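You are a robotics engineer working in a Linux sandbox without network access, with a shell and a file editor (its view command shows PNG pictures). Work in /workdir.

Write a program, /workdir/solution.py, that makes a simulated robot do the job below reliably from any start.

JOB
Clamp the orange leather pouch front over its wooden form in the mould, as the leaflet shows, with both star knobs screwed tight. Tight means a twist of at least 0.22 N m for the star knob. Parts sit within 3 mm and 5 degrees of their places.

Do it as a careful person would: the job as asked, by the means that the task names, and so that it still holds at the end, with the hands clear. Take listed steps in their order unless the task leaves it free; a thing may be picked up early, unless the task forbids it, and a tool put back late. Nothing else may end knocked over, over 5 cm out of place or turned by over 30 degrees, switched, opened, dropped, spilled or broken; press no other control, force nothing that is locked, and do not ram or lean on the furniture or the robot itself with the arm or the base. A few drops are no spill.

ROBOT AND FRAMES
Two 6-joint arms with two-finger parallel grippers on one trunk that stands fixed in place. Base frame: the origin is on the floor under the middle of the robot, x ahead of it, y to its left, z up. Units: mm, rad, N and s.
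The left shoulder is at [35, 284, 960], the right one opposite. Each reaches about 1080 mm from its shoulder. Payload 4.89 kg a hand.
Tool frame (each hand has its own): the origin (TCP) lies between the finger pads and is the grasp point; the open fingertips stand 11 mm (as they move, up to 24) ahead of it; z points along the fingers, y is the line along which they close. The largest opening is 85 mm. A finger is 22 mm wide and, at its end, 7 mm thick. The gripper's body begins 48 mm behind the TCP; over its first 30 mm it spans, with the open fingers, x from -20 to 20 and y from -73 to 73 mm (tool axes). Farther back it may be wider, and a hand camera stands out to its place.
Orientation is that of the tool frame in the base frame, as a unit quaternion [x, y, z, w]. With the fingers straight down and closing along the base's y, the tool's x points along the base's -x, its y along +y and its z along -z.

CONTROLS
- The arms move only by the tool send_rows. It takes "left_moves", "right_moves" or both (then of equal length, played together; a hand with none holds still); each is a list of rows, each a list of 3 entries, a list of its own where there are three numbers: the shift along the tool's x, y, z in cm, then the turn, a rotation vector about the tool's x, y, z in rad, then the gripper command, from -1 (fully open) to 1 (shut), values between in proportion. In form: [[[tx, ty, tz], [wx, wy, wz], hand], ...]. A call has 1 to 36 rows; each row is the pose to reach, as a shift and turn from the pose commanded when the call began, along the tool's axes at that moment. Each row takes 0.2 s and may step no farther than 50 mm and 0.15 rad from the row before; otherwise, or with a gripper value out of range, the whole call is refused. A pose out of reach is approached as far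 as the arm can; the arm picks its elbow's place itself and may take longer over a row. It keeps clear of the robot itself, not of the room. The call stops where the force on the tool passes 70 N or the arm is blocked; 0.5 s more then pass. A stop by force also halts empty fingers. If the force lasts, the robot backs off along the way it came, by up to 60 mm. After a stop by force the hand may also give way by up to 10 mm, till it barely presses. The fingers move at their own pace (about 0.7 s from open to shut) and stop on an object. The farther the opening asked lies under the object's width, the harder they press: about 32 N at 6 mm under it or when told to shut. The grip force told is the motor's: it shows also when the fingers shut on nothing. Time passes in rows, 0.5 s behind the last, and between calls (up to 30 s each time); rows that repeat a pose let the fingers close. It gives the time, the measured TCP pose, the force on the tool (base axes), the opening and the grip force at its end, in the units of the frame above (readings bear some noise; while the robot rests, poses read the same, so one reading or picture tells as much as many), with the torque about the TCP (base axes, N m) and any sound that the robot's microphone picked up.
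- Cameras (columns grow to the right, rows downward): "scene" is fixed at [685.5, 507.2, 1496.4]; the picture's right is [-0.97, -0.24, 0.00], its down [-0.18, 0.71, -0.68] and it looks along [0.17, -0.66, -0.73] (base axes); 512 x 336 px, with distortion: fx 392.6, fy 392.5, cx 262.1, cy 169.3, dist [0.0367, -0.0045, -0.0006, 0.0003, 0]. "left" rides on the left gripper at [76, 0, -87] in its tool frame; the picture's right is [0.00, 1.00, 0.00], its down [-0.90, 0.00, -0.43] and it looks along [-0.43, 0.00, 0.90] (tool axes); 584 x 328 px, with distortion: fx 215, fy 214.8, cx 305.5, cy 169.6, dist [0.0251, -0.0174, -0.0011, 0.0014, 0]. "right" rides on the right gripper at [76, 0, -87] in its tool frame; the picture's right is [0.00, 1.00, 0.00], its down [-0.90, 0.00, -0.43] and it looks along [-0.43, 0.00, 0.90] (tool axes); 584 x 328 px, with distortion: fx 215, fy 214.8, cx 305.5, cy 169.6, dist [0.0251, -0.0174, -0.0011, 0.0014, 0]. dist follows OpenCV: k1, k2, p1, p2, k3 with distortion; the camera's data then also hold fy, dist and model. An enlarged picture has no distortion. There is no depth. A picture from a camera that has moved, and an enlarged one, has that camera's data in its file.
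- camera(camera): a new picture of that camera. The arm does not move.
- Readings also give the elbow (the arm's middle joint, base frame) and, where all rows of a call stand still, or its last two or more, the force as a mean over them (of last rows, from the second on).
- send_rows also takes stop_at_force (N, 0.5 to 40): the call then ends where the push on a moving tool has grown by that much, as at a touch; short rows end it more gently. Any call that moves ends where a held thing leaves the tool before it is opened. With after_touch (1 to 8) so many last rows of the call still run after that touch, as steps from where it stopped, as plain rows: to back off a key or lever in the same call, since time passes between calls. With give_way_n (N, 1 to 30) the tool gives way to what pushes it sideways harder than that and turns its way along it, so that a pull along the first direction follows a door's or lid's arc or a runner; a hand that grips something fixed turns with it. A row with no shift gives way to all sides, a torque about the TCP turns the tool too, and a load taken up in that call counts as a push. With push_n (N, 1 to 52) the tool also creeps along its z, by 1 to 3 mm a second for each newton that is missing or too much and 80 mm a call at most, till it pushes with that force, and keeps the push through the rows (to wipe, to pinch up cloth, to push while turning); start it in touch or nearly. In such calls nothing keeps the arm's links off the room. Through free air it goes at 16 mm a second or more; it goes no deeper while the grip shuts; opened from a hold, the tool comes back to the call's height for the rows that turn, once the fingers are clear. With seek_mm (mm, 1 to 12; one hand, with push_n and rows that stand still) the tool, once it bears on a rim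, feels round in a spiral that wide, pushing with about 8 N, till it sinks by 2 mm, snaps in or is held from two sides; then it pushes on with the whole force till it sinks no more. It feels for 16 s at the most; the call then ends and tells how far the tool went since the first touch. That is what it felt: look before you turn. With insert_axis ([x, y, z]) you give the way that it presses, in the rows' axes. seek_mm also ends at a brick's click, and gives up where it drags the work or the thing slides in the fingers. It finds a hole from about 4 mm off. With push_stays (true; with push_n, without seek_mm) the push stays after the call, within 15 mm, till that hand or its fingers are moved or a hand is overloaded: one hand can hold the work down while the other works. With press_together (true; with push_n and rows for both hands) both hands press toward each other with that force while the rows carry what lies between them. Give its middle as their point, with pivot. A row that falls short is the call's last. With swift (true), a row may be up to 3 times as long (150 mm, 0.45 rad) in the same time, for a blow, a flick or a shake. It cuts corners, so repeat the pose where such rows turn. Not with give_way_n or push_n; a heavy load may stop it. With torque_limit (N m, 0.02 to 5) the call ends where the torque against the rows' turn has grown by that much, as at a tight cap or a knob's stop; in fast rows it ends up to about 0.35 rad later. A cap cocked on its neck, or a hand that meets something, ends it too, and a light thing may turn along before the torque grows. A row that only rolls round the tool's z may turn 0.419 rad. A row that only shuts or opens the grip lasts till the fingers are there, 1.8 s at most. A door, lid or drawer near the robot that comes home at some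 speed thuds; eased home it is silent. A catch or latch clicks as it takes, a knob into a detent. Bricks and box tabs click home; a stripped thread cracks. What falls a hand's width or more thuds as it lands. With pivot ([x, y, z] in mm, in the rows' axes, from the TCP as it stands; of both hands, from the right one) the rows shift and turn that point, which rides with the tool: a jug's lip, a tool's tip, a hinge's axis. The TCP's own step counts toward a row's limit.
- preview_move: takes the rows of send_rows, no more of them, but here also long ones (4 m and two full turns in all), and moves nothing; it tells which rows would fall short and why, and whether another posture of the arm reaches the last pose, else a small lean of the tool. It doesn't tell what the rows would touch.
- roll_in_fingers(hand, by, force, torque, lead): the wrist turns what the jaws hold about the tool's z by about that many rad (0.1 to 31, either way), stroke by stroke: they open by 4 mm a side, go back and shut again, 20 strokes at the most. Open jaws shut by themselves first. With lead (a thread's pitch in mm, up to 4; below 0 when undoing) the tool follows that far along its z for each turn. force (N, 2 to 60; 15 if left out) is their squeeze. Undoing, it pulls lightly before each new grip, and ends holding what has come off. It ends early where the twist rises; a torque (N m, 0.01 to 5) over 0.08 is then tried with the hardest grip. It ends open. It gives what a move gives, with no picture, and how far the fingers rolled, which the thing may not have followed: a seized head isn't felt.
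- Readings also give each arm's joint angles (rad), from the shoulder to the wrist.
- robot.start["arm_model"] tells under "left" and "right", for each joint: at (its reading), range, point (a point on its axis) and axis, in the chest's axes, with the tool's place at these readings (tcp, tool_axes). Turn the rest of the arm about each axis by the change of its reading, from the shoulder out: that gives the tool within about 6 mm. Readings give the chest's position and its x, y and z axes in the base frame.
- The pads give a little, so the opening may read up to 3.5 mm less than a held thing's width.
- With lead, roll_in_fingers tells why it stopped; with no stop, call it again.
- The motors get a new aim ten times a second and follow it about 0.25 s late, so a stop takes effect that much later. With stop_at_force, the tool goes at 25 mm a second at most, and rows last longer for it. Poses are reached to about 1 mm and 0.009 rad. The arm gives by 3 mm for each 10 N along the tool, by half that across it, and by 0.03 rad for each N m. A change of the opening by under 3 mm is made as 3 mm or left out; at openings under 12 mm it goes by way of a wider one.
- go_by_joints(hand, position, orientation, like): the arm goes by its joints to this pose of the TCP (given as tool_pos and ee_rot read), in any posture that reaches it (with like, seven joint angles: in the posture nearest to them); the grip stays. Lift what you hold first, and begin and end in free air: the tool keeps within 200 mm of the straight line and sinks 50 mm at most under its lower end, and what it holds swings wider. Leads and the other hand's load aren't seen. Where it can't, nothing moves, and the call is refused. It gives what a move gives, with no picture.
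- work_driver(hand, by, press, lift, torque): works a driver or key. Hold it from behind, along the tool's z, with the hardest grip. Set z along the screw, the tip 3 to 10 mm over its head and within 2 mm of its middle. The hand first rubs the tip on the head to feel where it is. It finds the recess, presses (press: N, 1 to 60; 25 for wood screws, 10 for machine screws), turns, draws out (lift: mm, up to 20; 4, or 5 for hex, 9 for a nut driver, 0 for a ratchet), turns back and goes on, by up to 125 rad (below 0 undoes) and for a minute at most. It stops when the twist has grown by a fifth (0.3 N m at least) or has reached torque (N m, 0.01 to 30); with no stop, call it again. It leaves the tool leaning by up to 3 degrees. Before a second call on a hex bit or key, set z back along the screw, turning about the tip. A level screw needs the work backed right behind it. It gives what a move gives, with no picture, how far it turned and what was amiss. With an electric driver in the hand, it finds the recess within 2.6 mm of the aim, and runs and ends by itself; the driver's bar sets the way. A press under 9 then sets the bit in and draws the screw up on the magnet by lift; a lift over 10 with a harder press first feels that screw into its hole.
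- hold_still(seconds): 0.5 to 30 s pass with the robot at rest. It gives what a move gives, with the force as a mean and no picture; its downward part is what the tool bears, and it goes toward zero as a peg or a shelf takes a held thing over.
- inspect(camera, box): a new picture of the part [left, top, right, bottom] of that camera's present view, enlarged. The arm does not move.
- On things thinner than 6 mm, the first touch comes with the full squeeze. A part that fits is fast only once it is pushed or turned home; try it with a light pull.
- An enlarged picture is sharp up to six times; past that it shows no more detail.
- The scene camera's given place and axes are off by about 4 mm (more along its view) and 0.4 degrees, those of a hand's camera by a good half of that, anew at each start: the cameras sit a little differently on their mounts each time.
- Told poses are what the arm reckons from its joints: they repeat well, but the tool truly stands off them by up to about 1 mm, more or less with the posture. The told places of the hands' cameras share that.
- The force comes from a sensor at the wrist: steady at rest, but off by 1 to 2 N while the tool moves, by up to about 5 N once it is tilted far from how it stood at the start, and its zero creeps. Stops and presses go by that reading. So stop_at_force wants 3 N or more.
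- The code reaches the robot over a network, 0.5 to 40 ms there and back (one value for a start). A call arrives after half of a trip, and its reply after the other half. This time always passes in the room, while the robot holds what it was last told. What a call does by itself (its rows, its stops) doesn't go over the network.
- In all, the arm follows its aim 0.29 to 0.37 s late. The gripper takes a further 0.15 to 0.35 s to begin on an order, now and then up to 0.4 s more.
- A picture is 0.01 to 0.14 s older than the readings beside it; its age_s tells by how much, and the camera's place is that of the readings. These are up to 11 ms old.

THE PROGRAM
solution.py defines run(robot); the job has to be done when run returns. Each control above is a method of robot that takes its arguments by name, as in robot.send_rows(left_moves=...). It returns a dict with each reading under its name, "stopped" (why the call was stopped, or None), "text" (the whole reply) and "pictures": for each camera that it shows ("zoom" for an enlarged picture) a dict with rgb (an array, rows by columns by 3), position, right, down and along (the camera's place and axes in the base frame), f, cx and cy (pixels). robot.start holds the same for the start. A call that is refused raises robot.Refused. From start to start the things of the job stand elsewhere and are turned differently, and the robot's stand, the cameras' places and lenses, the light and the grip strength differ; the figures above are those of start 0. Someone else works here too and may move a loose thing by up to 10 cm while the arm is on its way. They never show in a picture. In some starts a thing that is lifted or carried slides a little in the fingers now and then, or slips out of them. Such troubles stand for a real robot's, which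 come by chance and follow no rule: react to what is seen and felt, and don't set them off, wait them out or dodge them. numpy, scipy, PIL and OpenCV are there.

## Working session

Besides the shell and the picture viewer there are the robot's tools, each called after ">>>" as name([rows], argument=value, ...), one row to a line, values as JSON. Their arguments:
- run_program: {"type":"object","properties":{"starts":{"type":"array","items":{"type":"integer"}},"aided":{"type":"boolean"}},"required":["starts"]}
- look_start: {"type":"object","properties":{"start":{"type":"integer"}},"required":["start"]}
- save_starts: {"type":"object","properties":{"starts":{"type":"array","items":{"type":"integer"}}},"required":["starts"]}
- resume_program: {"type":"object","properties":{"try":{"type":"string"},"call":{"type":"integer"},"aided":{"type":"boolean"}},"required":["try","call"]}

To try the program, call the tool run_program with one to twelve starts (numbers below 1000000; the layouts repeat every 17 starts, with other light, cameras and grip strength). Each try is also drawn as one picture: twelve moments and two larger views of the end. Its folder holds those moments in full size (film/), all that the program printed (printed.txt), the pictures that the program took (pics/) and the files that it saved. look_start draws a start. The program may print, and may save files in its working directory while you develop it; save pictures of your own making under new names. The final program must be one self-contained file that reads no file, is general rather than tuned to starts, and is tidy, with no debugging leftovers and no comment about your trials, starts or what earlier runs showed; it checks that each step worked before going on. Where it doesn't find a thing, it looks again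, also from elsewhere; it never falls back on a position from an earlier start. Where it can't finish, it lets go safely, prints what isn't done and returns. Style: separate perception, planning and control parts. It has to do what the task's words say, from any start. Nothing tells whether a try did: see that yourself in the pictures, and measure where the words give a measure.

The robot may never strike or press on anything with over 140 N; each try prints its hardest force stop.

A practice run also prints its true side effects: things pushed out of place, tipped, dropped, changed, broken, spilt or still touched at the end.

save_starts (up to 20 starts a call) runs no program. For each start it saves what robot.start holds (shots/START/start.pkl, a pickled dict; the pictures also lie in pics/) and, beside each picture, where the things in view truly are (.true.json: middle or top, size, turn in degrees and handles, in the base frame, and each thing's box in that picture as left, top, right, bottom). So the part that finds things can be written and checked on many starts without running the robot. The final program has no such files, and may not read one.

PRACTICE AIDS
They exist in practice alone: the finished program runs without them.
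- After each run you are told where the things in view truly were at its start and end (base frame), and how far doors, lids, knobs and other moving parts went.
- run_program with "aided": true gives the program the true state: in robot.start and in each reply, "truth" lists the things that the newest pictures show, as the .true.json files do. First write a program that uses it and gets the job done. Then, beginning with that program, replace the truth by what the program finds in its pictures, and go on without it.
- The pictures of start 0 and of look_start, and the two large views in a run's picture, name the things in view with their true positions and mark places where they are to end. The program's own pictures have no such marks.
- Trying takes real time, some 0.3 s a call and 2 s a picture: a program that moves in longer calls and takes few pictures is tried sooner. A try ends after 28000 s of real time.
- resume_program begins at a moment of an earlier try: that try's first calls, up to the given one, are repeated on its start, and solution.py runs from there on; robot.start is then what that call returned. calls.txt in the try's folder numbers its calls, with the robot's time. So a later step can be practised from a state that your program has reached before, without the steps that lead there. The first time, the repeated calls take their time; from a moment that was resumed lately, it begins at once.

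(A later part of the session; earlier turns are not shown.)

```bash
cd /workdir; cat $(ls -d runs/*_start10 | tail -1)/printed.txt | cut -c1-230
```

```text
[  3    3.0]   mount [ 75.8   0.5 -86.6]
[  6    6.1]   mount [ 76.7   0.7 -88.6]
[  8    6.1]   mat height 765.8
[  9    6.1]   mould True (638.4 -73.3 752.5 yaw -63.5 tilt 0.0)
[ 10    6.1]   lying clamp frame guess (658.6 -337.7 752.5 yaw 90.0 tilt 0.0) -> (655.4 -335.7 763.3 yaw -89.3 tilt 0.0)
[ 11    6.1]   lying pouch front guess (741.1 142.3 752.5 yaw 85.0 tilt 0.0) -> (749.7 135.8 752.5 yaw -89.6 tilt 0.0)
[ 12    6.1]   lying form guess (646.1 139.8 752.5 yaw 90.0 tilt 0.0) -> (644.5 135.1 753.6 yaw -89.5 tilt 0.0)
[ 13    6.1]   lying star knob guess (761.1 -297.7 752.5 yaw 0.0 tilt 0.0) -> (759.9 -294.6 752.5 yaw -29.2 tilt 0.0)
[ 14    6.1]   lying star knob guess (768.6 -355.2 752.5 yaw 0.0 tilt 0.0) -> (770.7 -352.5 752.5 yaw -12.8 tilt 0.0)
[ 14    6.1] PLAN form left into_mould=True cost 0.26 grasp [-0.  0. 28.] lean 0.00 goal (638.4 -73.3 770.5 yaw -63.5 tilt 0.0)
[ 17   14.2]   mould True (641.6 -73.5 753.7 yaw -63.5 tilt 0.0)
[ 19   16.6]   lying form guess (644.5 135.1 753.6 yaw -89.5 tilt 0.0) -> (647.4 134.7 754.6 yaw -89.5 tilt 0.0)
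[ 23   22.9]   held form tool-in-part [ 0.1 -0.1 28.4] change [-0.5  0.1 -0.8] rot [0.1 0.8 0. ]
[ 26   26.7]   held form tool-in-part [-0.1  0.2 29. ] change [-0.5  0.  -1.3] rot [0.5 1.1 0.1]
[ 30   31.9]   held form tool-in-part [-0.1  0.1 29.4] change [ 0.3 -0.1 -0.4] rot [-0.4 -0.5  0.1]
[ 32   36.6]   felt False: part in base frame (0.1 0.4 17.4 yaw 0.0 tilt 0.3) F [-0.6  0.5  4.3]
[ 37   43.0]   lying form guess (641.6 -73.5 771.7 yaw -63.5 tilt 0.0) -> (642.1 -74.4 770.4 yaw -63.5 tilt 0.0)
[ 37   43.0] PLAN pouch front left into_mould=True cost 0.27 grasp [-0.  0. 27.] lean 0.00 goal (641.6 -73.5 771.7 yaw -63.5 tilt 0.0)
[ 39   44.5]   mould True (641.7 -73.6 753.5 yaw -63.5 tilt 0.0)
[ 41   46.9]   lying pouch front guess (749.7 135.8 752.5 yaw -89.6 tilt 0.0) -> (752.1 135.3 754.5 yaw -89.5 tilt 0.0)
[ 45   53.2]   held pouch front tool-in-part [ 0.4 -0.4 28.4] change [-0.6  0.4 -0.8] rot [-0.   0.5  0.2]
[ 48   57.0]   held pouch front tool-in-part [ 1.  -0.3 28.8] change [-1.  -0.1 -1.6] rot [-0.8  0.1  0.1]
[ 52   62.5]   held pouch front tool-in-part [ 0.7  0.4 29.2] change [ 0.4  0.2 -0.4] rot [ 1.8 -0.3  0.2]
[ 54   67.1]   felt False: part in base frame (0.8 0.9 18.3 yaw 0.2 tilt 0.5) F [-0.7  1.4  5.6]
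[ 59   73.5]   lying pouch front guess (641.7 -73.6 771.5 yaw -63.5 tilt 0.0) -> (642.9 -74.3 770.4 yaw -63.6 tilt 0.0)
[ 59   73.5] PLAN clamp frame right into_mould=True cost 0.12 grasp [ -0. -39.  26.] lean 0.00 goal (641.7 -73.6 774.5 yaw -63.5 tilt 0.0)
[ 62   80.4]   mould True (640.0 -73.7 752.6 yaw -63.4 tilt 0.0)
[ 64   82.8]   lying clamp frame guess (655.4 -335.7 763.3 yaw -89.3 tilt 0.0) -> (655.8 -335.2 763.1 yaw -89.3 tilt 0.0)
[ 68   89.5]   held clamp frame tool-in-part [  0.1 -40.3  26.4] change [-0.1  1.1 -0.5] rot [-0.1  0.3  0. ]
[ 71   92.8]   held clamp frame tool-in-part [  0.2 -39.   26.5] change [-0.4 -0.  -0.5] rot [0.  0.4 0.1]
[ 75   98.2]   held clamp frame tool-in-part [  0.2 -39.   26.8] change [ 0.1  0.  -0.2] rot [ 0.1 -0.1 -0.1]
[ 77  101.1]   felt False: part in base frame (0.4 0.0 41.9 yaw -0.1 tilt 0.1) F [-0.2 -0.2 -0.4]
[ 82  107.0]   lying clamp frame guess (640.0 -73.7 773.6 yaw -63.4 tilt 0.0) -> (641.1 -74.6 773.9 yaw -63.0 tilt 0.0)
[ 82  107.0] PLAN star knob right into_mould=True cost 0.05 grasp [-0.  0. 36.] lean 0.00 goal (679.4 -152.4 785.6 yaw -3.4 tilt 0.0)
[ 84  110.2]   mould True (640.9 -74.7 752.6 yaw -63.2 tilt 0.0)
[ 86  112.6]   lying star knob guess (770.7 -352.5 752.5 yaw -12.8 tilt 0.0) -> (771.7 -352.3 752.5 yaw -12.7 tilt 0.0)
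[ 90  118.9]   held star knob tool-in-part [ 0.1  0.2 36.4] change [-0.3  0.3 -0.1] rot [-0.3  0.8 -0.2]
[ 93  122.4]   held star knob tool-in-part [-0.2  0.  36.6] change [-0.5 -0.  -0.3] rot [ 0.   1.2 -0.4]
[ 96  126.2]   stud (680.7 -153.3 752.6 yaw -63.2 tilt 0.0) -> (679.8 -152.2 752.6 yaw -63.2 tilt 0.0)
[ 98  127.9]   held star knob tool-in-part [-0.   0.1 36.5] change [0.1 0.  0.1] rot [ 0.1 -0.4  0.2]
[100  131.1]    ~ send_rows right [679.6, -152.5, 829.3] F [0.3, -1.1, 1.0] T [0.16, 0.04, 0.01] gap 36.8 ["stopped in row 6 (right hand): the force on the tool changed by as much as was asked; the commanded pose now lies on the r
[100  131.1]   felt True: part in base frame (86.9 -0.6 40.3 yaw 60.2 tilt 0.1) F [ 0.3 -1.1  1. ]
[101  131.1] set KNOB (679.6 -152.4 793.1 yaw -2.5 tilt 0.9) support 1.00 above mat 40.57 tcp [ 679.6 -152.5  829.3]
[102  185.9]    ~ roll_in_fingers right [680.2, -152.5, 826.8] F [-0.5, 0.0, 0.6] T [0.0, -0.06, 0.01] gap 54.7 ['fingers rolled: 13.003', 'strokes: 6']
[103  185.9] rolled KNOB (679.6 -152.5 790.6 yaw 33.1 tilt 0.8) support 0.98 above mat 38.09 tcp [ 680.2 -152.5  826.8]
[104  240.0]    ~ roll_in_fingers right [679.5, -152.1, 824.4] F [-0.1, -0.5, 1.3] T [0.08, -0.01, 0.01] gap 54.7 ['fingers rolled: 13.003', 'strokes: 6']
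[105  240.0] rolled KNOB (679.2 -152.9 788.3 yaw 7.2 tilt 1.1) support 0.96 above mat 35.72 tcp [ 679.5 -152.1  824.4]
[110  245.8] gripped KNOB (679.6 -152.1 788.7 yaw 7.4 tilt 0.7) support 1.00 above mat 36.12 tcp [ 680.  -152.2  824.5]
[111  247.1] total 0.40 T [-0.19  0.22 -0.04] F [0.6 0.2 0.4] z 824.5 yaw -49.4 gap 36.8
[112  248.3] total 0.80 T [-0.13  0.25 -0.02] F [0.8 0.7 0.6] z 824.3 yaw -72.1 gap 36.8
[113  249.5] total 1.20 T [0.12 0.26 0.  ] F [ 0.7 -0.2  1.1] z 824.2 yaw -95.3 gap 36.8
[114  250.7] total 1.60 T [ 0.2   0.25 -0.04] F [ 0.8 -0.2  1. ] z 824.0 yaw -118.2 gap 36.8
[115  251.9] total 2.00 T [ 0.23  0.23 -0.02] F [0.6 0.  0.7] z 823.9 yaw -140.8 gap 36.8
[116  253.1] total 2.40 T [0.2  0.1  0.03] F [ 0.  -0.7  0.9] z 823.7 yaw -163.6 gap 36.8
[117  254.3] total 2.80 T [0.38 0.08 0.02] F [-3.1 -0.6  0.7] z 823.7 yaw 173.2 gap 36.8
[118  255.5] total 3.20 T [ 0.07 -0.06  0.02] F [-3.6 -0.6  1.4] z 823.6 yaw 150.3 gap 36.8
[119  256.7] total 3.60 T [0.11 0.14 0.02] F [-3.8 -1.2  2. ] z 823.5 yaw 127.3 gap 36.8
[120  257.9] total 4.00 T [-0.12  0.32 -0.01] F [0.7 0.6 1. ] z 823.4 yaw 104.9 gap 36.8
[121  259.1] total 4.40 T [0.   0.24 0.02] F [0.9 0.4 0.7] z 823.2 yaw 81.4 gap 36.8
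[122  260.3] total 4.80 T [ 0.11  0.22 -0.03] F [0.6 0.1 1.5] z 823.2 yaw 58.6 gap 36.8
[123  260.3] end of stroke KNOB (679.5 -152.7 787.4 yaw 34.9 tilt 0.9) support 1.00 above mat 34.89 tcp [ 679.9 -152.2  823.2]
[128  267.4] gripped KNOB (679.1 -152.8 787.5 yaw 35.1 tilt 0.6) support 0.95 above mat 34.93 tcp [ 680.  -152.5  823.2]
[129  268.6] total 5.20 T [ 0.04  0.13 -0.03] F [ 0.5 -0.7  0.6] z 823.1 yaw -49.2 gap 36.8
[130  269.8] total 5.60 T [0.01 0.3  0.01] F [ 0.9 -0.4  1.1] z 823.0 yaw -72.0 gap 36.8
[131  271.0] total 6.00 T [ 0.17  0.28 -0.01] F [ 0.6 -0.5  0.9] z 822.9 yaw -94.9 gap 36.8
[132  272.2] total 6.40 T [0.1  0.28 0.01] F [ 1.3 -0.2  0. ] z 822.7 yaw -118.0 gap 36.8
[133  273.4] total 6.80 T [0.1  0.26 0.04] F [-2.5  0.9  1. ] z 822.6 yaw -141.1 gap 36.8
[134  274.6] total 7.20 T [0.38 0.16 0.04] F [-3.4  0.   0.6] z 822.6 yaw -164.0 gap 36.8
[135  275.8] total 7.60 T [0.33 0.03 0.03] F [-3.9  0.1  0.9] z 822.5 yaw 173.1 gap 36.8
[136  277.0] total 8.00 T [0.18 0.14 0.03] F [-2.9 -0.1  0.7] z 822.6 yaw 150.1 gap 36.8
[137  278.2] total 8.40 T [0.08 0.2  0.03] F [-3.1 -0.3  1.3] z 822.5 yaw 127.5 gap 36.8
[138  279.4] total 8.80 T [-0.11  0.27  0.02] F [-3.7  1.   1. ] z 822.4 yaw 104.8 gap 36.8
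[139  280.6] total 9.20 T [ 0.12  0.3  -0.03] F [0.9 0.2 0.2] z 822.3 yaw 81.7 gap 36.8
[140  281.8] total 9.60 T [0.19 0.2  0.01] F [ 0.5 -0.8  0.6] z 822.1 yaw 58.6 gap 36.8
[141  281.8] end of stroke KNOB (679.5 -152.6 786.4 yaw -0.7 tilt 0.6) support 0.99 above mat 33.86 tcp [ 680.  -152.1  822.1]
[146  288.4] gripped KNOB (679.2 -151.9 786.5 yaw -0.7 tilt 0.2) support 1.00 above mat 33.90 tcp [ 680.  -152.5  822.1]
[147  289.7] total 10.00 T [-0.2   0.08  0.  ] F [0.2 0.3 0.6] z 822.0 yaw -49.2 gap 36.8
[148  290.9] total 10.40 T [-0.12  0.3   0.03] F [-0.5 -2.9  0. ] z 821.9 yaw -72.2 gap 36.8
[149  292.1] total 10.80 T [0.14 0.21 0.03] F [-0.9 -3.3  1.2] z 821.7 yaw -94.9 gap 36.8
[150  293.2] total 11.20 T [0.04 0.15 0.03] F [-4.  -2.6  1.4] z 821.6 yaw -118.0 gap 36.8
[151  294.4] total 11.60 T [0.03 0.08 0.04] F [-3.6  0.6  0.6] z 821.3 yaw -140.8 gap 36.8
[152  295.6] total 12.00 T [0.33 0.21 0.06] F [-2.9 -0.6  1.4] z 821.2 yaw -163.6 gap 36.8
[153  296.9] total 12.40 T [0.18 0.11 0.04] F [-3.1 -0.3  1.6] z 821.1 yaw 173.4 gap 36.8
[154  298.0] total 12.80 T [0.25 0.13 0.04] F [-2.8 -1.4  0.9] z 821.0 yaw 150.1 gap 36.8
[155  299.2] total 13.20 T [-0.09  0.39  0.04] F [-2.6  0.3  0.3] z 821.2 yaw 127.4 gap 36.8
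[156  300.4] total 13.60 T [-0.01  0.32  0.05] F [-3.2  0.4  1.4] z 821.1 yaw 104.4 gap 36.8
[157  301.6] total 14.00 T [0.19 0.09 0.03] F [-0.6 -0.3  0.8] z 821.0 yaw 81.6 gap 36.8
[158  302.8] total 14.40 T [ 0.13  0.26 -0.02] F [ 1.  -0.3  0.5] z 820.9 yaw 58.7 gap 36.8
[159  302.8] end of stroke KNOB (679.3 -152.5 785.6 yaw 23.4 tilt 0.3) support 1.00 above mat 33.02 tcp [ 680.3 -152.   820.9]
[164  309.3] gripped KNOB (679.4 -152.1 785.6 yaw 23.1 tilt 0.5) support 0.99 above mat 33.07 tcp [ 679.8 -152.3  820.6]
[165  310.5] total 14.80 T [0.04 0.26 0.05] F [ 1.4 -0.4  0.5] z 820.5 yaw -49.4 gap 36.5
[166  311.7] total 15.20 T [0.01 0.19 0.02] F [0.4 0.  1.2] z 820.4 yaw -72.2 gap 36.5
[167  312.9] total 15.60 T [0.14 0.26 0.02] F [ 0.5 -0.4  1. ] z 820.3 yaw -94.8 gap 36.5
[168  314.1] total 16.00 T [0.12 0.15 0.03] F [ 0.2  0.1 -0.2] z 820.0 yaw -118.0 gap 36.5
[169  315.3] total 16.40 T [0.22 0.04 0.05] F [-3.5 -0.6  1. ] z 819.9 yaw -140.8 gap 36.5
[170  316.5] total 16.80 T [0.42 0.02 0.07] F [-4.  -0.4  1.3] z 819.8 yaw -163.7 gap 36.5
[171  317.7] total 17.20 T [0.01 0.01 0.06] F [-3.   0.5  0.7] z 819.7 yaw 173.3 gap 36.5
[172  318.9] total 17.60 T [0.14 0.11 0.07] F [-3.  -0.3  1.1] z 819.8 yaw 150.2 gap 36.5
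[173  320.1] total 18.00 T [-0.1   0.45  0.21] F [-2.1  0.8  1.2] z 819.7 yaw 127.5 gap 36.0
[174  320.1]     KNOB (679.4 -152.7 784.4 yaw -3.7 tilt 0.8) support 1.00 above mat 31.88 tcp [ 679.9 -152.   819.7]
[175  321.4] total 18.15 T [0.08 0.15 0.32] F [-0.8 -0.2  1. ] z 819.7 yaw 119.3 gap 36.5
[176  321.4]     KNOB (679.1 -153.0 784.8 yaw 47.2 tilt 1.0) support 1.00 above mat 32.22 tcp [ 680.  -152.   819.7]
[177  322.6] total 18.30 T [0.1  0.18 0.45] F [ 0.  -0.6  0.6] z 819.7 yaw 111.2 gap 36.5
[178  322.6]     KNOB (679.1 -152.7 784.8 yaw 39.8 tilt 0.9) support 0.99 above mat 32.22 tcp [ 680.  -152.   819.7]
[179  323.9] total 18.45 T [0.14 0.23 0.45] F [-2.5  0.1  1.6] z 819.6 yaw 102.3 gap 36.5
[180  323.9]     KNOB (680.0 -153.0 784.1 yaw 34.3 tilt 1.5) support 0.97 above mat 31.55 tcp [ 680.  -152.   819.6]
[181  325.1] total 18.60 T [0.18 0.21 0.43] F [ 0.9 -0.8  0.4] z 819.5 yaw 94.0 gap 36.5
[182  325.1]     KNOB (679.2 -152.7 784.5 yaw 23.2 tilt 1.0) support 0.99 above mat 31.97 tcp [ 680.  -151.9  819.5]
[183  326.4] total 18.75 T [0.04 0.09 0.39] F [ 0.2 -0.4  0.5] z 819.4 yaw 85.1 gap 36.8
[184  326.4]     KNOB (679.0 -152.7 784.7 yaw 20.6 tilt 0.9) support 0.99 above mat 32.13 tcp [ 680.  -151.8  819.4]
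[185  327.7] total 18.90 T [ 0.07 -0.04  0.24] F [-0.7 -0.6  1.6] z 819.5 yaw 76.3 gap 36.8
[186  327.7]     KNOB (679.3 -152.7 784.8 yaw 20.3 tilt 0.7) support 0.97 above mat 32.29 tcp [ 680.  -151.9  819.5]
[187  328.9] total 19.05 T [0.01 0.15 0.11] F [-0.1 -0.8  2.1] z 819.6 yaw 67.6 gap 36.0
[188  328.9]     KNOB (679.1 -152.6 784.8 yaw 20.5 tilt 0.5) support 0.97 above mat 32.29 tcp [ 680.1 -152.   819.6]
[189  330.2] total 19.20 T [0.01 0.02 0.57] F [1.4 2.1 0.5] z 819.3 yaw 59.6 gap 36.0
[190  330.2]     KNOB (679.2 -152.8 784.7 yaw 17.1 tilt 0.2) support 0.99 above mat 32.19 tcp [ 680.1 -151.6  819.3]
[191  330.2] end of stroke KNOB (679.2 -152.8 784.8 yaw 17.1 tilt 0.1) support 1.00 above mat 32.23 tcp [ 680.1 -151.6  819.3]
[196  337.5] gripped KNOB (679.1 -152.6 784.9 yaw 16.8 tilt 0.3) support 1.00 above mat 32.34 tcp [ 680.3 -152.7  819.9]
[197  338.8] total 19.35 T [ 0.02 -0.05  0.61] F [-0.2 -0.7  0.8] z 819.8 yaw -33.6 gap 36.0
[198  338.8]     KNOB (679.0 -152.6 784.5 yaw 14.7 tilt 1.1) support 0.97 above mat 31.93 tcp [ 680.2 -152.7  819.8]
[199  340.0] total 19.50 T [ 0.09 -0.11  0.48] F [-0.7 -1.6  0.6] z 819.8 yaw -42.7 gap 36.5
[200  340.0]     KNOB (679.7 -152.0 784.5 yaw 6.6 tilt 1.4) support 0.95 above mat 31.93 tcp [ 680.1 -152.8  819.8]
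[201  341.3] total 19.65 T [ 0.11 -0.01  0.39] F [-0.3 -0.4  0.2] z 819.7 yaw -51.2 gap 36.8
[202  341.3]     KNOB (679.5 -151.2 784.0 yaw 5.1 tilt 2.0) support 0.91 above mat 31.45 tcp [ 679.7 -152.3  819.7]
[203  342.5] total 19.80 T [ 0.03 -0.12  0.21] F [-2.  -2.9  0.9] z 819.7 yaw -60.5 gap 36.5
[204  342.5]     KNOB (680.0 -151.5 784.1 yaw 4.8 tilt 2.0) support 0.91 above mat 31.54 tcp [ 680.  -152.5  819.7]
[205  343.8] total 19.95 T [0.04 0.03 0.58] F [-1.5 -2.9  1.2] z 819.8 yaw -68.2 gap 36.0
[206  343.8]     KNOB (679.4 -152.0 784.7 yaw 7.0 tilt 1.0) support 0.97 above mat 32.11 tcp [ 679.8 -152.5  819.8]
[207  345.1] total 20.10 T [0.05 0.02 0.46] F [-2.7 -2.3  0.3] z 819.7 yaw -76.9 gap 36.8
[208  345.1]     KNOB (679.3 -152.2 784.9 yaw 7.1 tilt 0.8) support 1.00 above mat 32.32 tcp [ 680.  -152.8  819.7]
[209  346.3] total 20.25 T [0.02 0.09 0.34] F [-2.8 -1.5  0.2] z 819.5 yaw -85.7 gap 36.8
[210  346.3]     KNOB (679.1 -152.1 784.6 yaw 6.9 tilt 1.0) support 1.00 above mat 32.03 tcp [ 679.9 -152.7  819.5]
[211  347.6] total 20.40 T [0.07 0.11 0.13] F [-3.3 -1.3  2.2] z 819.5 yaw -94.8 gap 36.0
[212  347.6]     KNOB (680.3 -152.3 784.3 yaw 6.2 tilt 0.8) support 0.95 above mat 31.78 tcp [ 679.9 -152.4  819.5]
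[213  348.8] total 20.55 T [0.09 0.09 0.56] F [-1.5  0.1  0.7] z 819.4 yaw -102.6 gap 36.5
[214  348.8]     KNOB (679.7 -152.4 784.4 yaw 6.2 tilt 0.3) support 1.00 above mat 31.83 tcp [ 680.  -151.9  819.4]
[215  350.1] total 20.70 T [0.1  0.12 0.38] F [-0.1 -1.3  0.4] z 819.5 yaw -111.5 gap 36.8
[216  350.1]     KNOB (679.9 -152.5 784.4 yaw 5.5 tilt 0.4) support 0.95 above mat 31.84 tcp [ 679.8 -152.4  819.5]
[217  351.4] total 20.85 T [ 0.04 -0.01  0.19] F [-4.4 -3.4  1.1] z 819.5 yaw -120.4 gap 36.8
[218  351.4]     KNOB (679.5 -152.7 784.7 yaw 5.7 tilt 0.5) support 0.97 above mat 32.11 tcp [ 679.7 -152.6  819.5]
[219  352.6] total 21.00 T [ 0.17 -0.08  0.35] F [0.9 0.1 1. ] z 819.5 yaw -128.7 gap 35.5
[220  352.6]     KNOB (679.6 -152.6 784.5 yaw 5.7 tilt 0.4) support 1.00 above mat 31.96 tcp [ 680.3 -151.9  819.5]
[221  353.9] total 21.15 T [0.08 0.08 0.48] F [-1.2 -0.5  1.6] z 819.5 yaw -137.2 gap 36.8
[222  353.9]     KNOB (679.3 -152.8 784.5 yaw 5.1 tilt 0.7) support 1.00 above mat 31.96 tcp [ 679.8 -152.5  819.5]
[223  355.1] total 21.30 T [0.15 0.11 0.35] F [-2.1 -2.5  0.3] z 819.4 yaw -145.8 gap 37.1
[224  355.1]     KNOB (679.5 -152.7 784.4 yaw 4.7 tilt 0.6) support 1.00 above mat 31.82 tcp [ 679.8 -152.4  819.4]
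[225  356.4] total 21.45 T [0.1  0.13 0.13] F [ 0.1 -1.   0.8] z 819.5 yaw -155.0 gap 36.5
[226  356.4]     KNOB (679.6 -152.6 784.7 yaw 4.7 tilt 0.8) support 1.00 above mat 32.14 tcp [ 680.2 -152.2  819.5]
[227  357.6] total 21.60 T [0.16 0.05 0.57] F [ 2.5 -0.3  0.5] z 819.6 yaw -162.6 gap 36.0
[228  357.6]     KNOB (679.1 -153.0 784.5 yaw 4.2 tilt 0.8) support 1.00 above mat 31.95 tcp [ 680.7 -152.3  819.6]
[229  358.9] total 21.75 T [ 0.26 -0.03  0.46] F [-2.5 -1.4  1.2] z 819.5 yaw -171.7 gap 36.8
[230  358.9]     KNOB (679.2 -152.8 784.6 yaw 3.7 tilt 1.2) support 0.95 above mat 32.01 tcp [ 679.9 -152.6  819.5]
[231  360.1] total 21.90 T [0.15 0.11 0.3 ] F [-0.7 -3.7  0.6] z 819.5 yaw 179.5 gap 36.8
[232  360.1]     KNOB (679.0 -153.1 784.5 yaw 3.5 tilt 1.1) support 0.99 above mat 31.90 tcp [ 679.8 -152.7  819.5]
[233  361.4] total 22.05 T [0.04 0.03 0.27] F [ 0.3 -3.5  0.9] z 819.5 yaw 170.7 gap 36.0
[234  361.4]     KNOB (678.9 -153.0 784.4 yaw 3.4 tilt 1.1) support 1.00 above mat 31.82 tcp [ 680.3 -152.8  819.5]
[235  362.6] total 22.20 T [ 0.06 -0.03  0.53] F [ 0.9 -3.1  1.3] z 819.2 yaw 162.8 gap 36.5
[236  362.6]     KNOB (678.6 -153.2 784.2 yaw 2.9 tilt 1.2) support 1.00 above mat 31.67 tcp [ 680.6 -153.4  819.2]
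[237  363.9] total 22.35 T [0.09 0.03 0.4 ] F [-0.9 -4.1  1. ] z 819.1 yaw 154.0 gap 36.8
[238  363.9]     KNOB (678.5 -153.1 784.3 yaw 2.4 tilt 1.0) support 1.00 above mat 31.77 tcp [ 680.1 -153.3  819.1]
[239  365.1] total 22.50 T [ 0.13 -0.03  0.28] F [-1.3 -4.   0.7] z 819.2 yaw 145.5 gap 36.8
[240  365.1]     KNOB (678.6 -153.1 784.2 yaw 2.1 tilt 1.3) support 1.00 above mat 31.67 tcp [ 679.8 -153.3  819.2]
[241  366.4] total 22.65 T [ 0.1  -0.05  0.46] F [-3.5 -4.5  1.2] z 819.2 yaw 136.9 gap 35.5
[242  366.4]     KNOB (678.4 -153.2 784.4 yaw 1.8 tilt 1.1) support 1.00 above mat 31.82 tcp [ 679.6 -153.3  819.2]
[243  367.6] total 22.80 T [ 0.18 -0.09  0.49] F [-2.9 -5.1  1. ] z 819.2 yaw 128.6 gap 36.8
[244  367.6]     KNOB (678.4 -153.3 784.6 yaw 1.4 tilt 1.0) support 0.99 above mat 32.00 tcp [ 679.5 -153.3  819.2]
[245  368.9] total 22.95 T [ 0.1  -0.03  0.27] F [-3.1 -3.7  0.7] z 819.2 yaw 119.3 gap 36.8
[246  368.9]     KNOB (678.4 -153.2 784.1 yaw 1.2 tilt 1.1) support 0.97 above mat 31.57 tcp [ 679.4 -153.5  819.2]
[247  370.1] total 23.10 T [0.12 0.1  0.05] F [-2.  -3.5  0.1] z 819.2 yaw 110.4 gap 36.5
[248  370.1]     KNOB (678.4 -153.0 784.7 yaw 1.2 tilt 1.0) support 0.99 above mat 32.15 tcp [ 679.1 -152.6  819.2]
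[249  371.4] total 23.25 T [ 0.02 -0.02  0.65] F [-4.4 -4.7  1.3] z 819.5 yaw 102.8 gap 36.0
[250  371.4]     KNOB (678.3 -152.8 784.4 yaw 0.7 tilt 1.0) support 1.00 above mat 31.86 tcp [ 679.2 -153.3  819.5]
[251  372.6] total 23.40 T [0.12 0.17 0.4 ] F [-3.8 -3.1  1.5] z 819.0 yaw 94.1 gap 36.8
[252  372.6]     KNOB (678.2 -153.0 784.7 yaw 0.3 tilt 1.0) support 1.00 above mat 32.18 tcp [ 678.8 -152.7  819. ]
[253  373.9] total 23.55 T [0.13 0.08 0.29] F [-3.4 -1.9  0.7] z 819.2 yaw 85.4 gap 36.8
[254  373.9]     KNOB (678.2 -153.0 784.8 yaw 0.2 tilt 0.9) support 1.00 above mat 32.29 tcp [ 678.8 -152.3  819.2]
[255  375.1] total 23.70 T [0.08 0.04 0.33] F [-3.4 -1.3  0.5] z 819.6 yaw 76.5 gap 36.0
[256  375.1]     KNOB (678.5 -153.0 784.7 yaw 0.1 tilt 0.8) support 1.00 above mat 32.13 tcp [ 679.4 -152.1  819.6]
[257  376.4] total 23.85 T [0.02 0.1  0.53] F [-4.4 -0.9  0.7] z 819.6 yaw 68.2 gap 36.5
[258  376.4]     KNOB (678.3 -153.1 784.8 yaw -0.4 tilt 0.6) support 0.96 above mat 32.28 tcp [ 679.3 -152.6  819.6]
[259  377.7] total 24.00 T [-0.02  0.12  0.38] F [-3.5 -1.7  0.6] z 819.6 yaw 59.7 gap 36.8
[260  377.7]     KNOB (678.7 -152.9 784.8 yaw -0.4 tilt 0.4) support 0.99 above mat 32.28 tcp [ 679.4 -152.4  819.6]
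[261  377.7] end of stroke KNOB (678.8 -152.9 784.9 yaw -0.4 tilt 0.4) support 0.99 above mat 32.32 tcp [ 679.4 -152.4  819.6]
[266  384.4] gripped KNOB (678.6 -152.5 784.8 yaw -0.8 tilt 0.3) support 0.99 above mat 32.26 tcp [ 680.4 -153.2  819.8]
[267  385.6] total 24.15 T [0.14 0.05 0.31] F [-1.5 -4.3  0.8] z 819.7 yaw -33.8 gap 36.8
[268  385.6]     KNOB (678.5 -152.5 785.0 yaw -0.9 tilt 0.4) support 0.98 above mat 32.41 tcp [ 680.1 -153.1  819.7]
[269  386.8] total 24.30 T [ 0.21 -0.14  0.11] F [-2.8 -4.7  1.8] z 819.7 yaw -43.0 gap 36.0
[270  386.8]     KNOB (678.7 -152.5 784.8 yaw -1.0 tilt 0.8) support 0.97 above mat 32.22 tcp [ 679.6 -153.2  819.7]
[271  388.1] total 24.45 T [0.02 0.   0.62] F [-2.7 -3.8  0.9] z 819.7 yaw -50.8 gap 36.5
[272  388.1]     KNOB (678.6 -152.4 785.0 yaw -1.3 tilt 0.9) support 0.96 above mat 32.45 tcp [ 679.4 -152.9  819.7]
[273  389.3] total 24.60 T [ 0.14 -0.05  0.45] F [-2.2 -4.5  1.7] z 819.5 yaw -59.5 gap 36.8
[274  389.3]     KNOB (678.7 -152.3 784.9 yaw -1.6 tilt 0.8) support 0.93 above mat 32.37 tcp [ 679.3 -153.1  819.5]
[275  390.6] total 24.75 T [0.02 0.17 0.19] F [-3.  -3.6  1.5] z 819.4 yaw -68.6 gap 36.8
[276  390.6]     KNOB (678.5 -152.4 784.9 yaw -1.6 tilt 1.0) support 0.95 above mat 32.31 tcp [ 679.3 -153.1  819.4]
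[277  391.9] total 24.90 T [0.06 0.07 0.44] F [-3.4 -3.3  1.9] z 819.4 yaw -76.8 gap 35.5
[278  391.9]     KNOB (678.3 -152.6 784.9 yaw -1.7 tilt 1.4) support 1.00 above mat 32.35 tcp [ 679.2 -152.9  819.4]
[279  393.1] total 25.05 T [ 0.11 -0.05  0.5 ] F [-3.6 -2.6  1.3] z 819.2 yaw -85.4 gap 36.8
[280  393.1]     KNOB (678.3 -152.2 784.7 yaw -2.0 tilt 1.7) support 1.00 above mat 32.10 tcp [ 679.1 -152.   819.2]
[281  394.3] total 25.20 T [0.08 0.08 0.36] F [-3.1 -0.4  1.3] z 819.2 yaw -94.3 gap 36.8
[282  394.3]     KNOB (678.6 -152.4 784.5 yaw -2.6 tilt 1.4) support 1.00 above mat 31.98 tcp [ 679.2 -152.4  819.2]
[283  395.6] total 25.35 T [0.08 0.04 0.2 ] F [-3.8 -2.4  1. ] z 819.3 yaw -103.0 gap 36.5
[284  395.6]     KNOB (678.8 -152.6 784.4 yaw -2.7 tilt 0.8) support 1.00 above mat 31.83 tcp [ 679.2 -152.3  819.3]
[285  396.8] total 25.50 T [ 0.09 -0.1   0.6 ] F [-3.8 -0.4  1. ] z 819.4 yaw -110.8 gap 36.0
[286  396.8]     KNOB (678.7 -152.7 784.4 yaw -3.1 tilt 0.8) support 1.00 above mat 31.86 tcp [ 679.4 -151.8  819.4]
[287  398.1] total 25.65 T [0.09 0.15 0.44] F [-3.4 -0.6  1.5] z 819.3 yaw -119.7 gap 36.8
[288  398.1]     KNOB (678.9 -152.5 784.1 yaw -3.4 tilt 0.8) support 1.00 above mat 31.59 tcp [ 679.5 -152.1  819.3]
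[289  399.3] total 25.80 T [0.1  0.11 0.32] F [-3.3  0.5  1. ] z 819.2 yaw -128.6 gap 36.8
[290  399.3]     KNOB (678.7 -152.6 784.5 yaw -3.6 tilt 1.0) support 0.96 above mat 31.90 tcp [ 679.4 -152.3  819.2]
[291  400.5] total 25.95 T [0.11 0.09 0.32] F [-2.3  0.1  0.1] z 819.3 yaw -137.4 gap 36.0
[292  400.5]     KNOB (678.8 -152.7 784.4 yaw -3.7 tilt 1.0) support 0.97 above mat 31.84 tcp [ 679.5 -152.4  819.3]
[293  401.8] total 26.10 T [ 0.09 -0.02  0.52] F [-1.4  1.6  0.9] z 819.3 yaw -145.4 gap 36.5
[294  401.8]     KNOB (679.0 -152.9 784.5 yaw -4.1 tilt 0.9) support 1.00 above mat 31.90 tcp [ 679.9 -152.2  819.3]
[295  403.0] total 26.25 T [0.06 0.21 0.38] F [-3.2  0.2  0.4] z 819.3 yaw -154.2 gap 37.1
[296  403.0]     KNOB (678.8 -152.7 784.3 yaw -4.4 tilt 1.0) support 1.00 above mat 31.75 tcp [ 679.1 -152.8  819.3]
[297  404.3] total 26.40 T [0.24 0.26 0.19] F [ 0.2 -0.9  0.8] z 819.4 yaw -163.3 gap 36.8
[298  404.3]     KNOB (679.0 -152.7 784.3 yaw -4.5 tilt 1.1) support 1.00 above mat 31.78 tcp [ 679.9 -152.6  819.4]
[299  405.5] total 26.55 T [ 0.37 -0.02  0.53] F [ 2.3 -2.3  1.2] z 819.5 yaw -171.0 gap 36.0
[300  405.5]     KNOB (678.7 -152.7 784.4 yaw -4.7 tilt 1.1) support 1.00 above mat 31.87 tcp [ 680.8 -152.5  819.5]
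[301  406.8] total 26.70 T [0.13 0.01 0.48] F [-1.  -4.2  1.3] z 819.3 yaw -179.9 gap 36.8
[302  406.8]     KNOB (678.4 -152.9 784.3 yaw -5.1 tilt 1.3) support 0.99 above mat 31.75 tcp [ 679.6 -152.9  819.3]
[303  408.0] total 26.85 T [ 0.12 -0.02  0.32] F [-1.7 -4.   1.8] z 819.3 yaw 171.3 gap 36.8
[304  408.0]     KNOB (678.4 -152.6 784.4 yaw -5.3 tilt 1.6) support 0.99 above mat 31.89 tcp [ 679.4 -153.   819.3]
[305  409.2] total 27.00 T [ 0.05 -0.05  0.14] F [-0.9 -4.5  1.6] z 819.6 yaw 162.4 gap 36.5
[306  409.2]     KNOB (678.9 -152.9 784.3 yaw -5.3 tilt 1.1) support 0.99 above mat 31.73 tcp [ 680.5 -152.9  819.6]
[307  410.5] total 27.15 T [0.1  0.06 0.59] F [ 1.3 -6.   0.3] z 819.4 yaw 154.5 gap 36.5
[308  410.5]     KNOB (678.0 -152.8 784.3 yaw -5.7 tilt 1.5) support 1.00 above mat 31.70 tcp [ 680.8 -153.8  819.4]
[309  411.8] total 27.30 T [0.01 0.   0.41] F [-1.8 -3.7  1.7] z 819.4 yaw 145.5 gap 36.8
[310  411.8]     KNOB (678.1 -152.8 784.2 yaw -6.4 tilt 1.0) support 1.00 above mat 31.61 tcp [ 679.6 -153.6  819.4]
[311  413.0] total 27.45 T [0.04 0.03 0.3 ] F [-0.9 -2.9  0.7] z 819.5 yaw 136.9 gap 36.8
[312  413.0]     KNOB (678.0 -153.0 784.3 yaw -6.4 tilt 1.0) support 1.00 above mat 31.74 tcp [ 679.2 -153.6  819.5]
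[313  414.3] total 27.60 T [-0.08  0.14  0.38] F [-2.4 -6.2  2.6] z 819.5 yaw 128.4 gap 35.5
[314  414.3]     KNOB (678.0 -153.1 784.4 yaw -6.5 tilt 1.1) support 1.00 above mat 31.84 tcp [ 679.1 -153.7  819.5]
[315  415.5] total 27.75 T [0.   0.   0.54] F [-4.4 -5.4  1.1] z 819.1 yaw 120.0 gap 36.5
[316  415.5]     KNOB (678.2 -153.2 784.0 yaw -6.9 tilt 0.8) support 0.99 above mat 31.48 tcp [ 679.1 -153.7  819.1]
[317  416.8] total 27.90 T [0.13 0.11 0.32] F [-4.7 -5.9  0.7] z 819.2 yaw 111.4 gap 36.8
[318  416.8]     KNOB (678.0 -152.9 784.4 yaw -7.1 tilt 1.1) support 0.96 above mat 31.83 tcp [ 678.7 -152.8  819.2]
[319  418.0] total 28.05 T [-0.01  0.05  0.12] F [-3.8 -3.2  1. ] z 819.2 yaw 101.8 gap 36.5
[320  418.0]     KNOB (678.1 -152.9 784.6 yaw -7.2 tilt 0.9) support 0.99 above mat 32.03 tcp [ 678.6 -152.8  819.2]
[321  419.3] total 28.20 T [0.18 0.26 0.69] F [-2.2 -4.4  0.7] z 819.2 yaw 94.3 gap 36.0
[322  419.3]     KNOB (678.6 -152.9 784.3 yaw -6.4 tilt 1.8) support 0.95 above mat 31.70 tcp [ 678.6 -152.6  819.2]
[323  420.5] total 28.35 T [0.07 0.06 0.45] F [-5.8 -2.4  1.2] z 819.1 yaw 85.7 gap 36.8
[324  420.5]     KNOB (678.3 -152.8 784.6 yaw -6.9 tilt 1.3) support 1.00 above mat 32.02 tcp [ 678.9 -152.3  819.1]
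[325  421.8] total 28.50 T [0.05 0.16 0.29] F [-4.8 -1.2  0.6] z 819.2 yaw 76.6 gap 36.8
[326  421.8]     KNOB (678.2 -153.1 784.5 yaw -7.7 tilt 0.9) support 1.00 above mat 31.99 tcp [ 679.  -152.3  819.2]
[327  423.0] total 28.65 T [0.18 0.13 0.14] F [-5.1 -1.2  0.7] z 819.3 yaw 67.9 gap 36.0
[328  423.0]     KNOB (678.3 -152.9 784.5 yaw -7.4 tilt 1.0) support 0.99 above mat 31.99 tcp [ 679.2 -151.9  819.3]
[329  424.3] total 28.80 T [0.17 0.19 0.53] F [-2.9 -1.3  1.5] z 819.3 yaw 59.7 gap 36.5
[330  424.3]     KNOB (678.5 -153.0 784.8 yaw -7.7 tilt 1.3) support 0.93 above mat 32.21 tcp [ 679.  -151.8  819.3]
[331  424.3] end of stroke KNOB (678.5 -152.9 784.8 yaw -7.6 tilt 1.3) support 0.91 above mat 32.21 tcp [ 679.  -151.8  819.3]
[336  431.6] gripped KNOB (677.6 -153.0 784.8 yaw -7.6 tilt 0.9) support 1.00 above mat 32.27 tcp [ 679.7 -153.3  819.6]
[337  432.8] total 28.95 T [-0.04  0.08  0.46] F [-3.1 -3.6  1.7] z 819.8 yaw -33.7 gap 36.8
[338  432.8]     KNOB (677.7 -152.7 784.6 yaw -8.2 tilt 0.6) support 0.99 above mat 32.09 tcp [ 679.7 -153.3  819.8]
[339  432.8] end of stroke KNOB (677.8 -152.8 784.7 yaw -8.0 tilt 0.6) support 0.99 above mat 32.19 tcp [ 679.7 -153.3  819.8]
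[340  434.1] undo T [ 0.16 -0.04 -0.15] F [-4.1 -4.5  2.1] yaw -29.2
[341  435.3] undo T [ 0.19 -0.06 -0.37] F [-4.7 -2.9  1.3] yaw -23.9
[342  436.5] undo T [ 0.14 -0.05 -0.59] F [-1.4 -3.4  1.3] yaw -18.3
[343  437.7] undo T [ 0.14 -0.13 -0.46] F [-0.4 -0.7  0.9] yaw -12.6
[344  438.9] undo T [ 0.11 -0.12 -0.3 ] F [ 2.4 -1.   1.1] yaw -6.6
[345  440.1] undo T [ 0.2  -0.13 -0.25] F [ 1.7 -2.   1. ] yaw -0.5
[346  440.1] undone KNOB (678.3 -152.9 784.8 yaw -6.1 tilt 0.3) support 0.96 above mat 32.23 tcp [ 680.7 -152.4  819.7]
[350  444.9]   mould True (639.9 -71.9 752.6 yaw -63.6 tilt 0.0)
Not finished: experiment.
[352  452.6] END cpu 9.0
```

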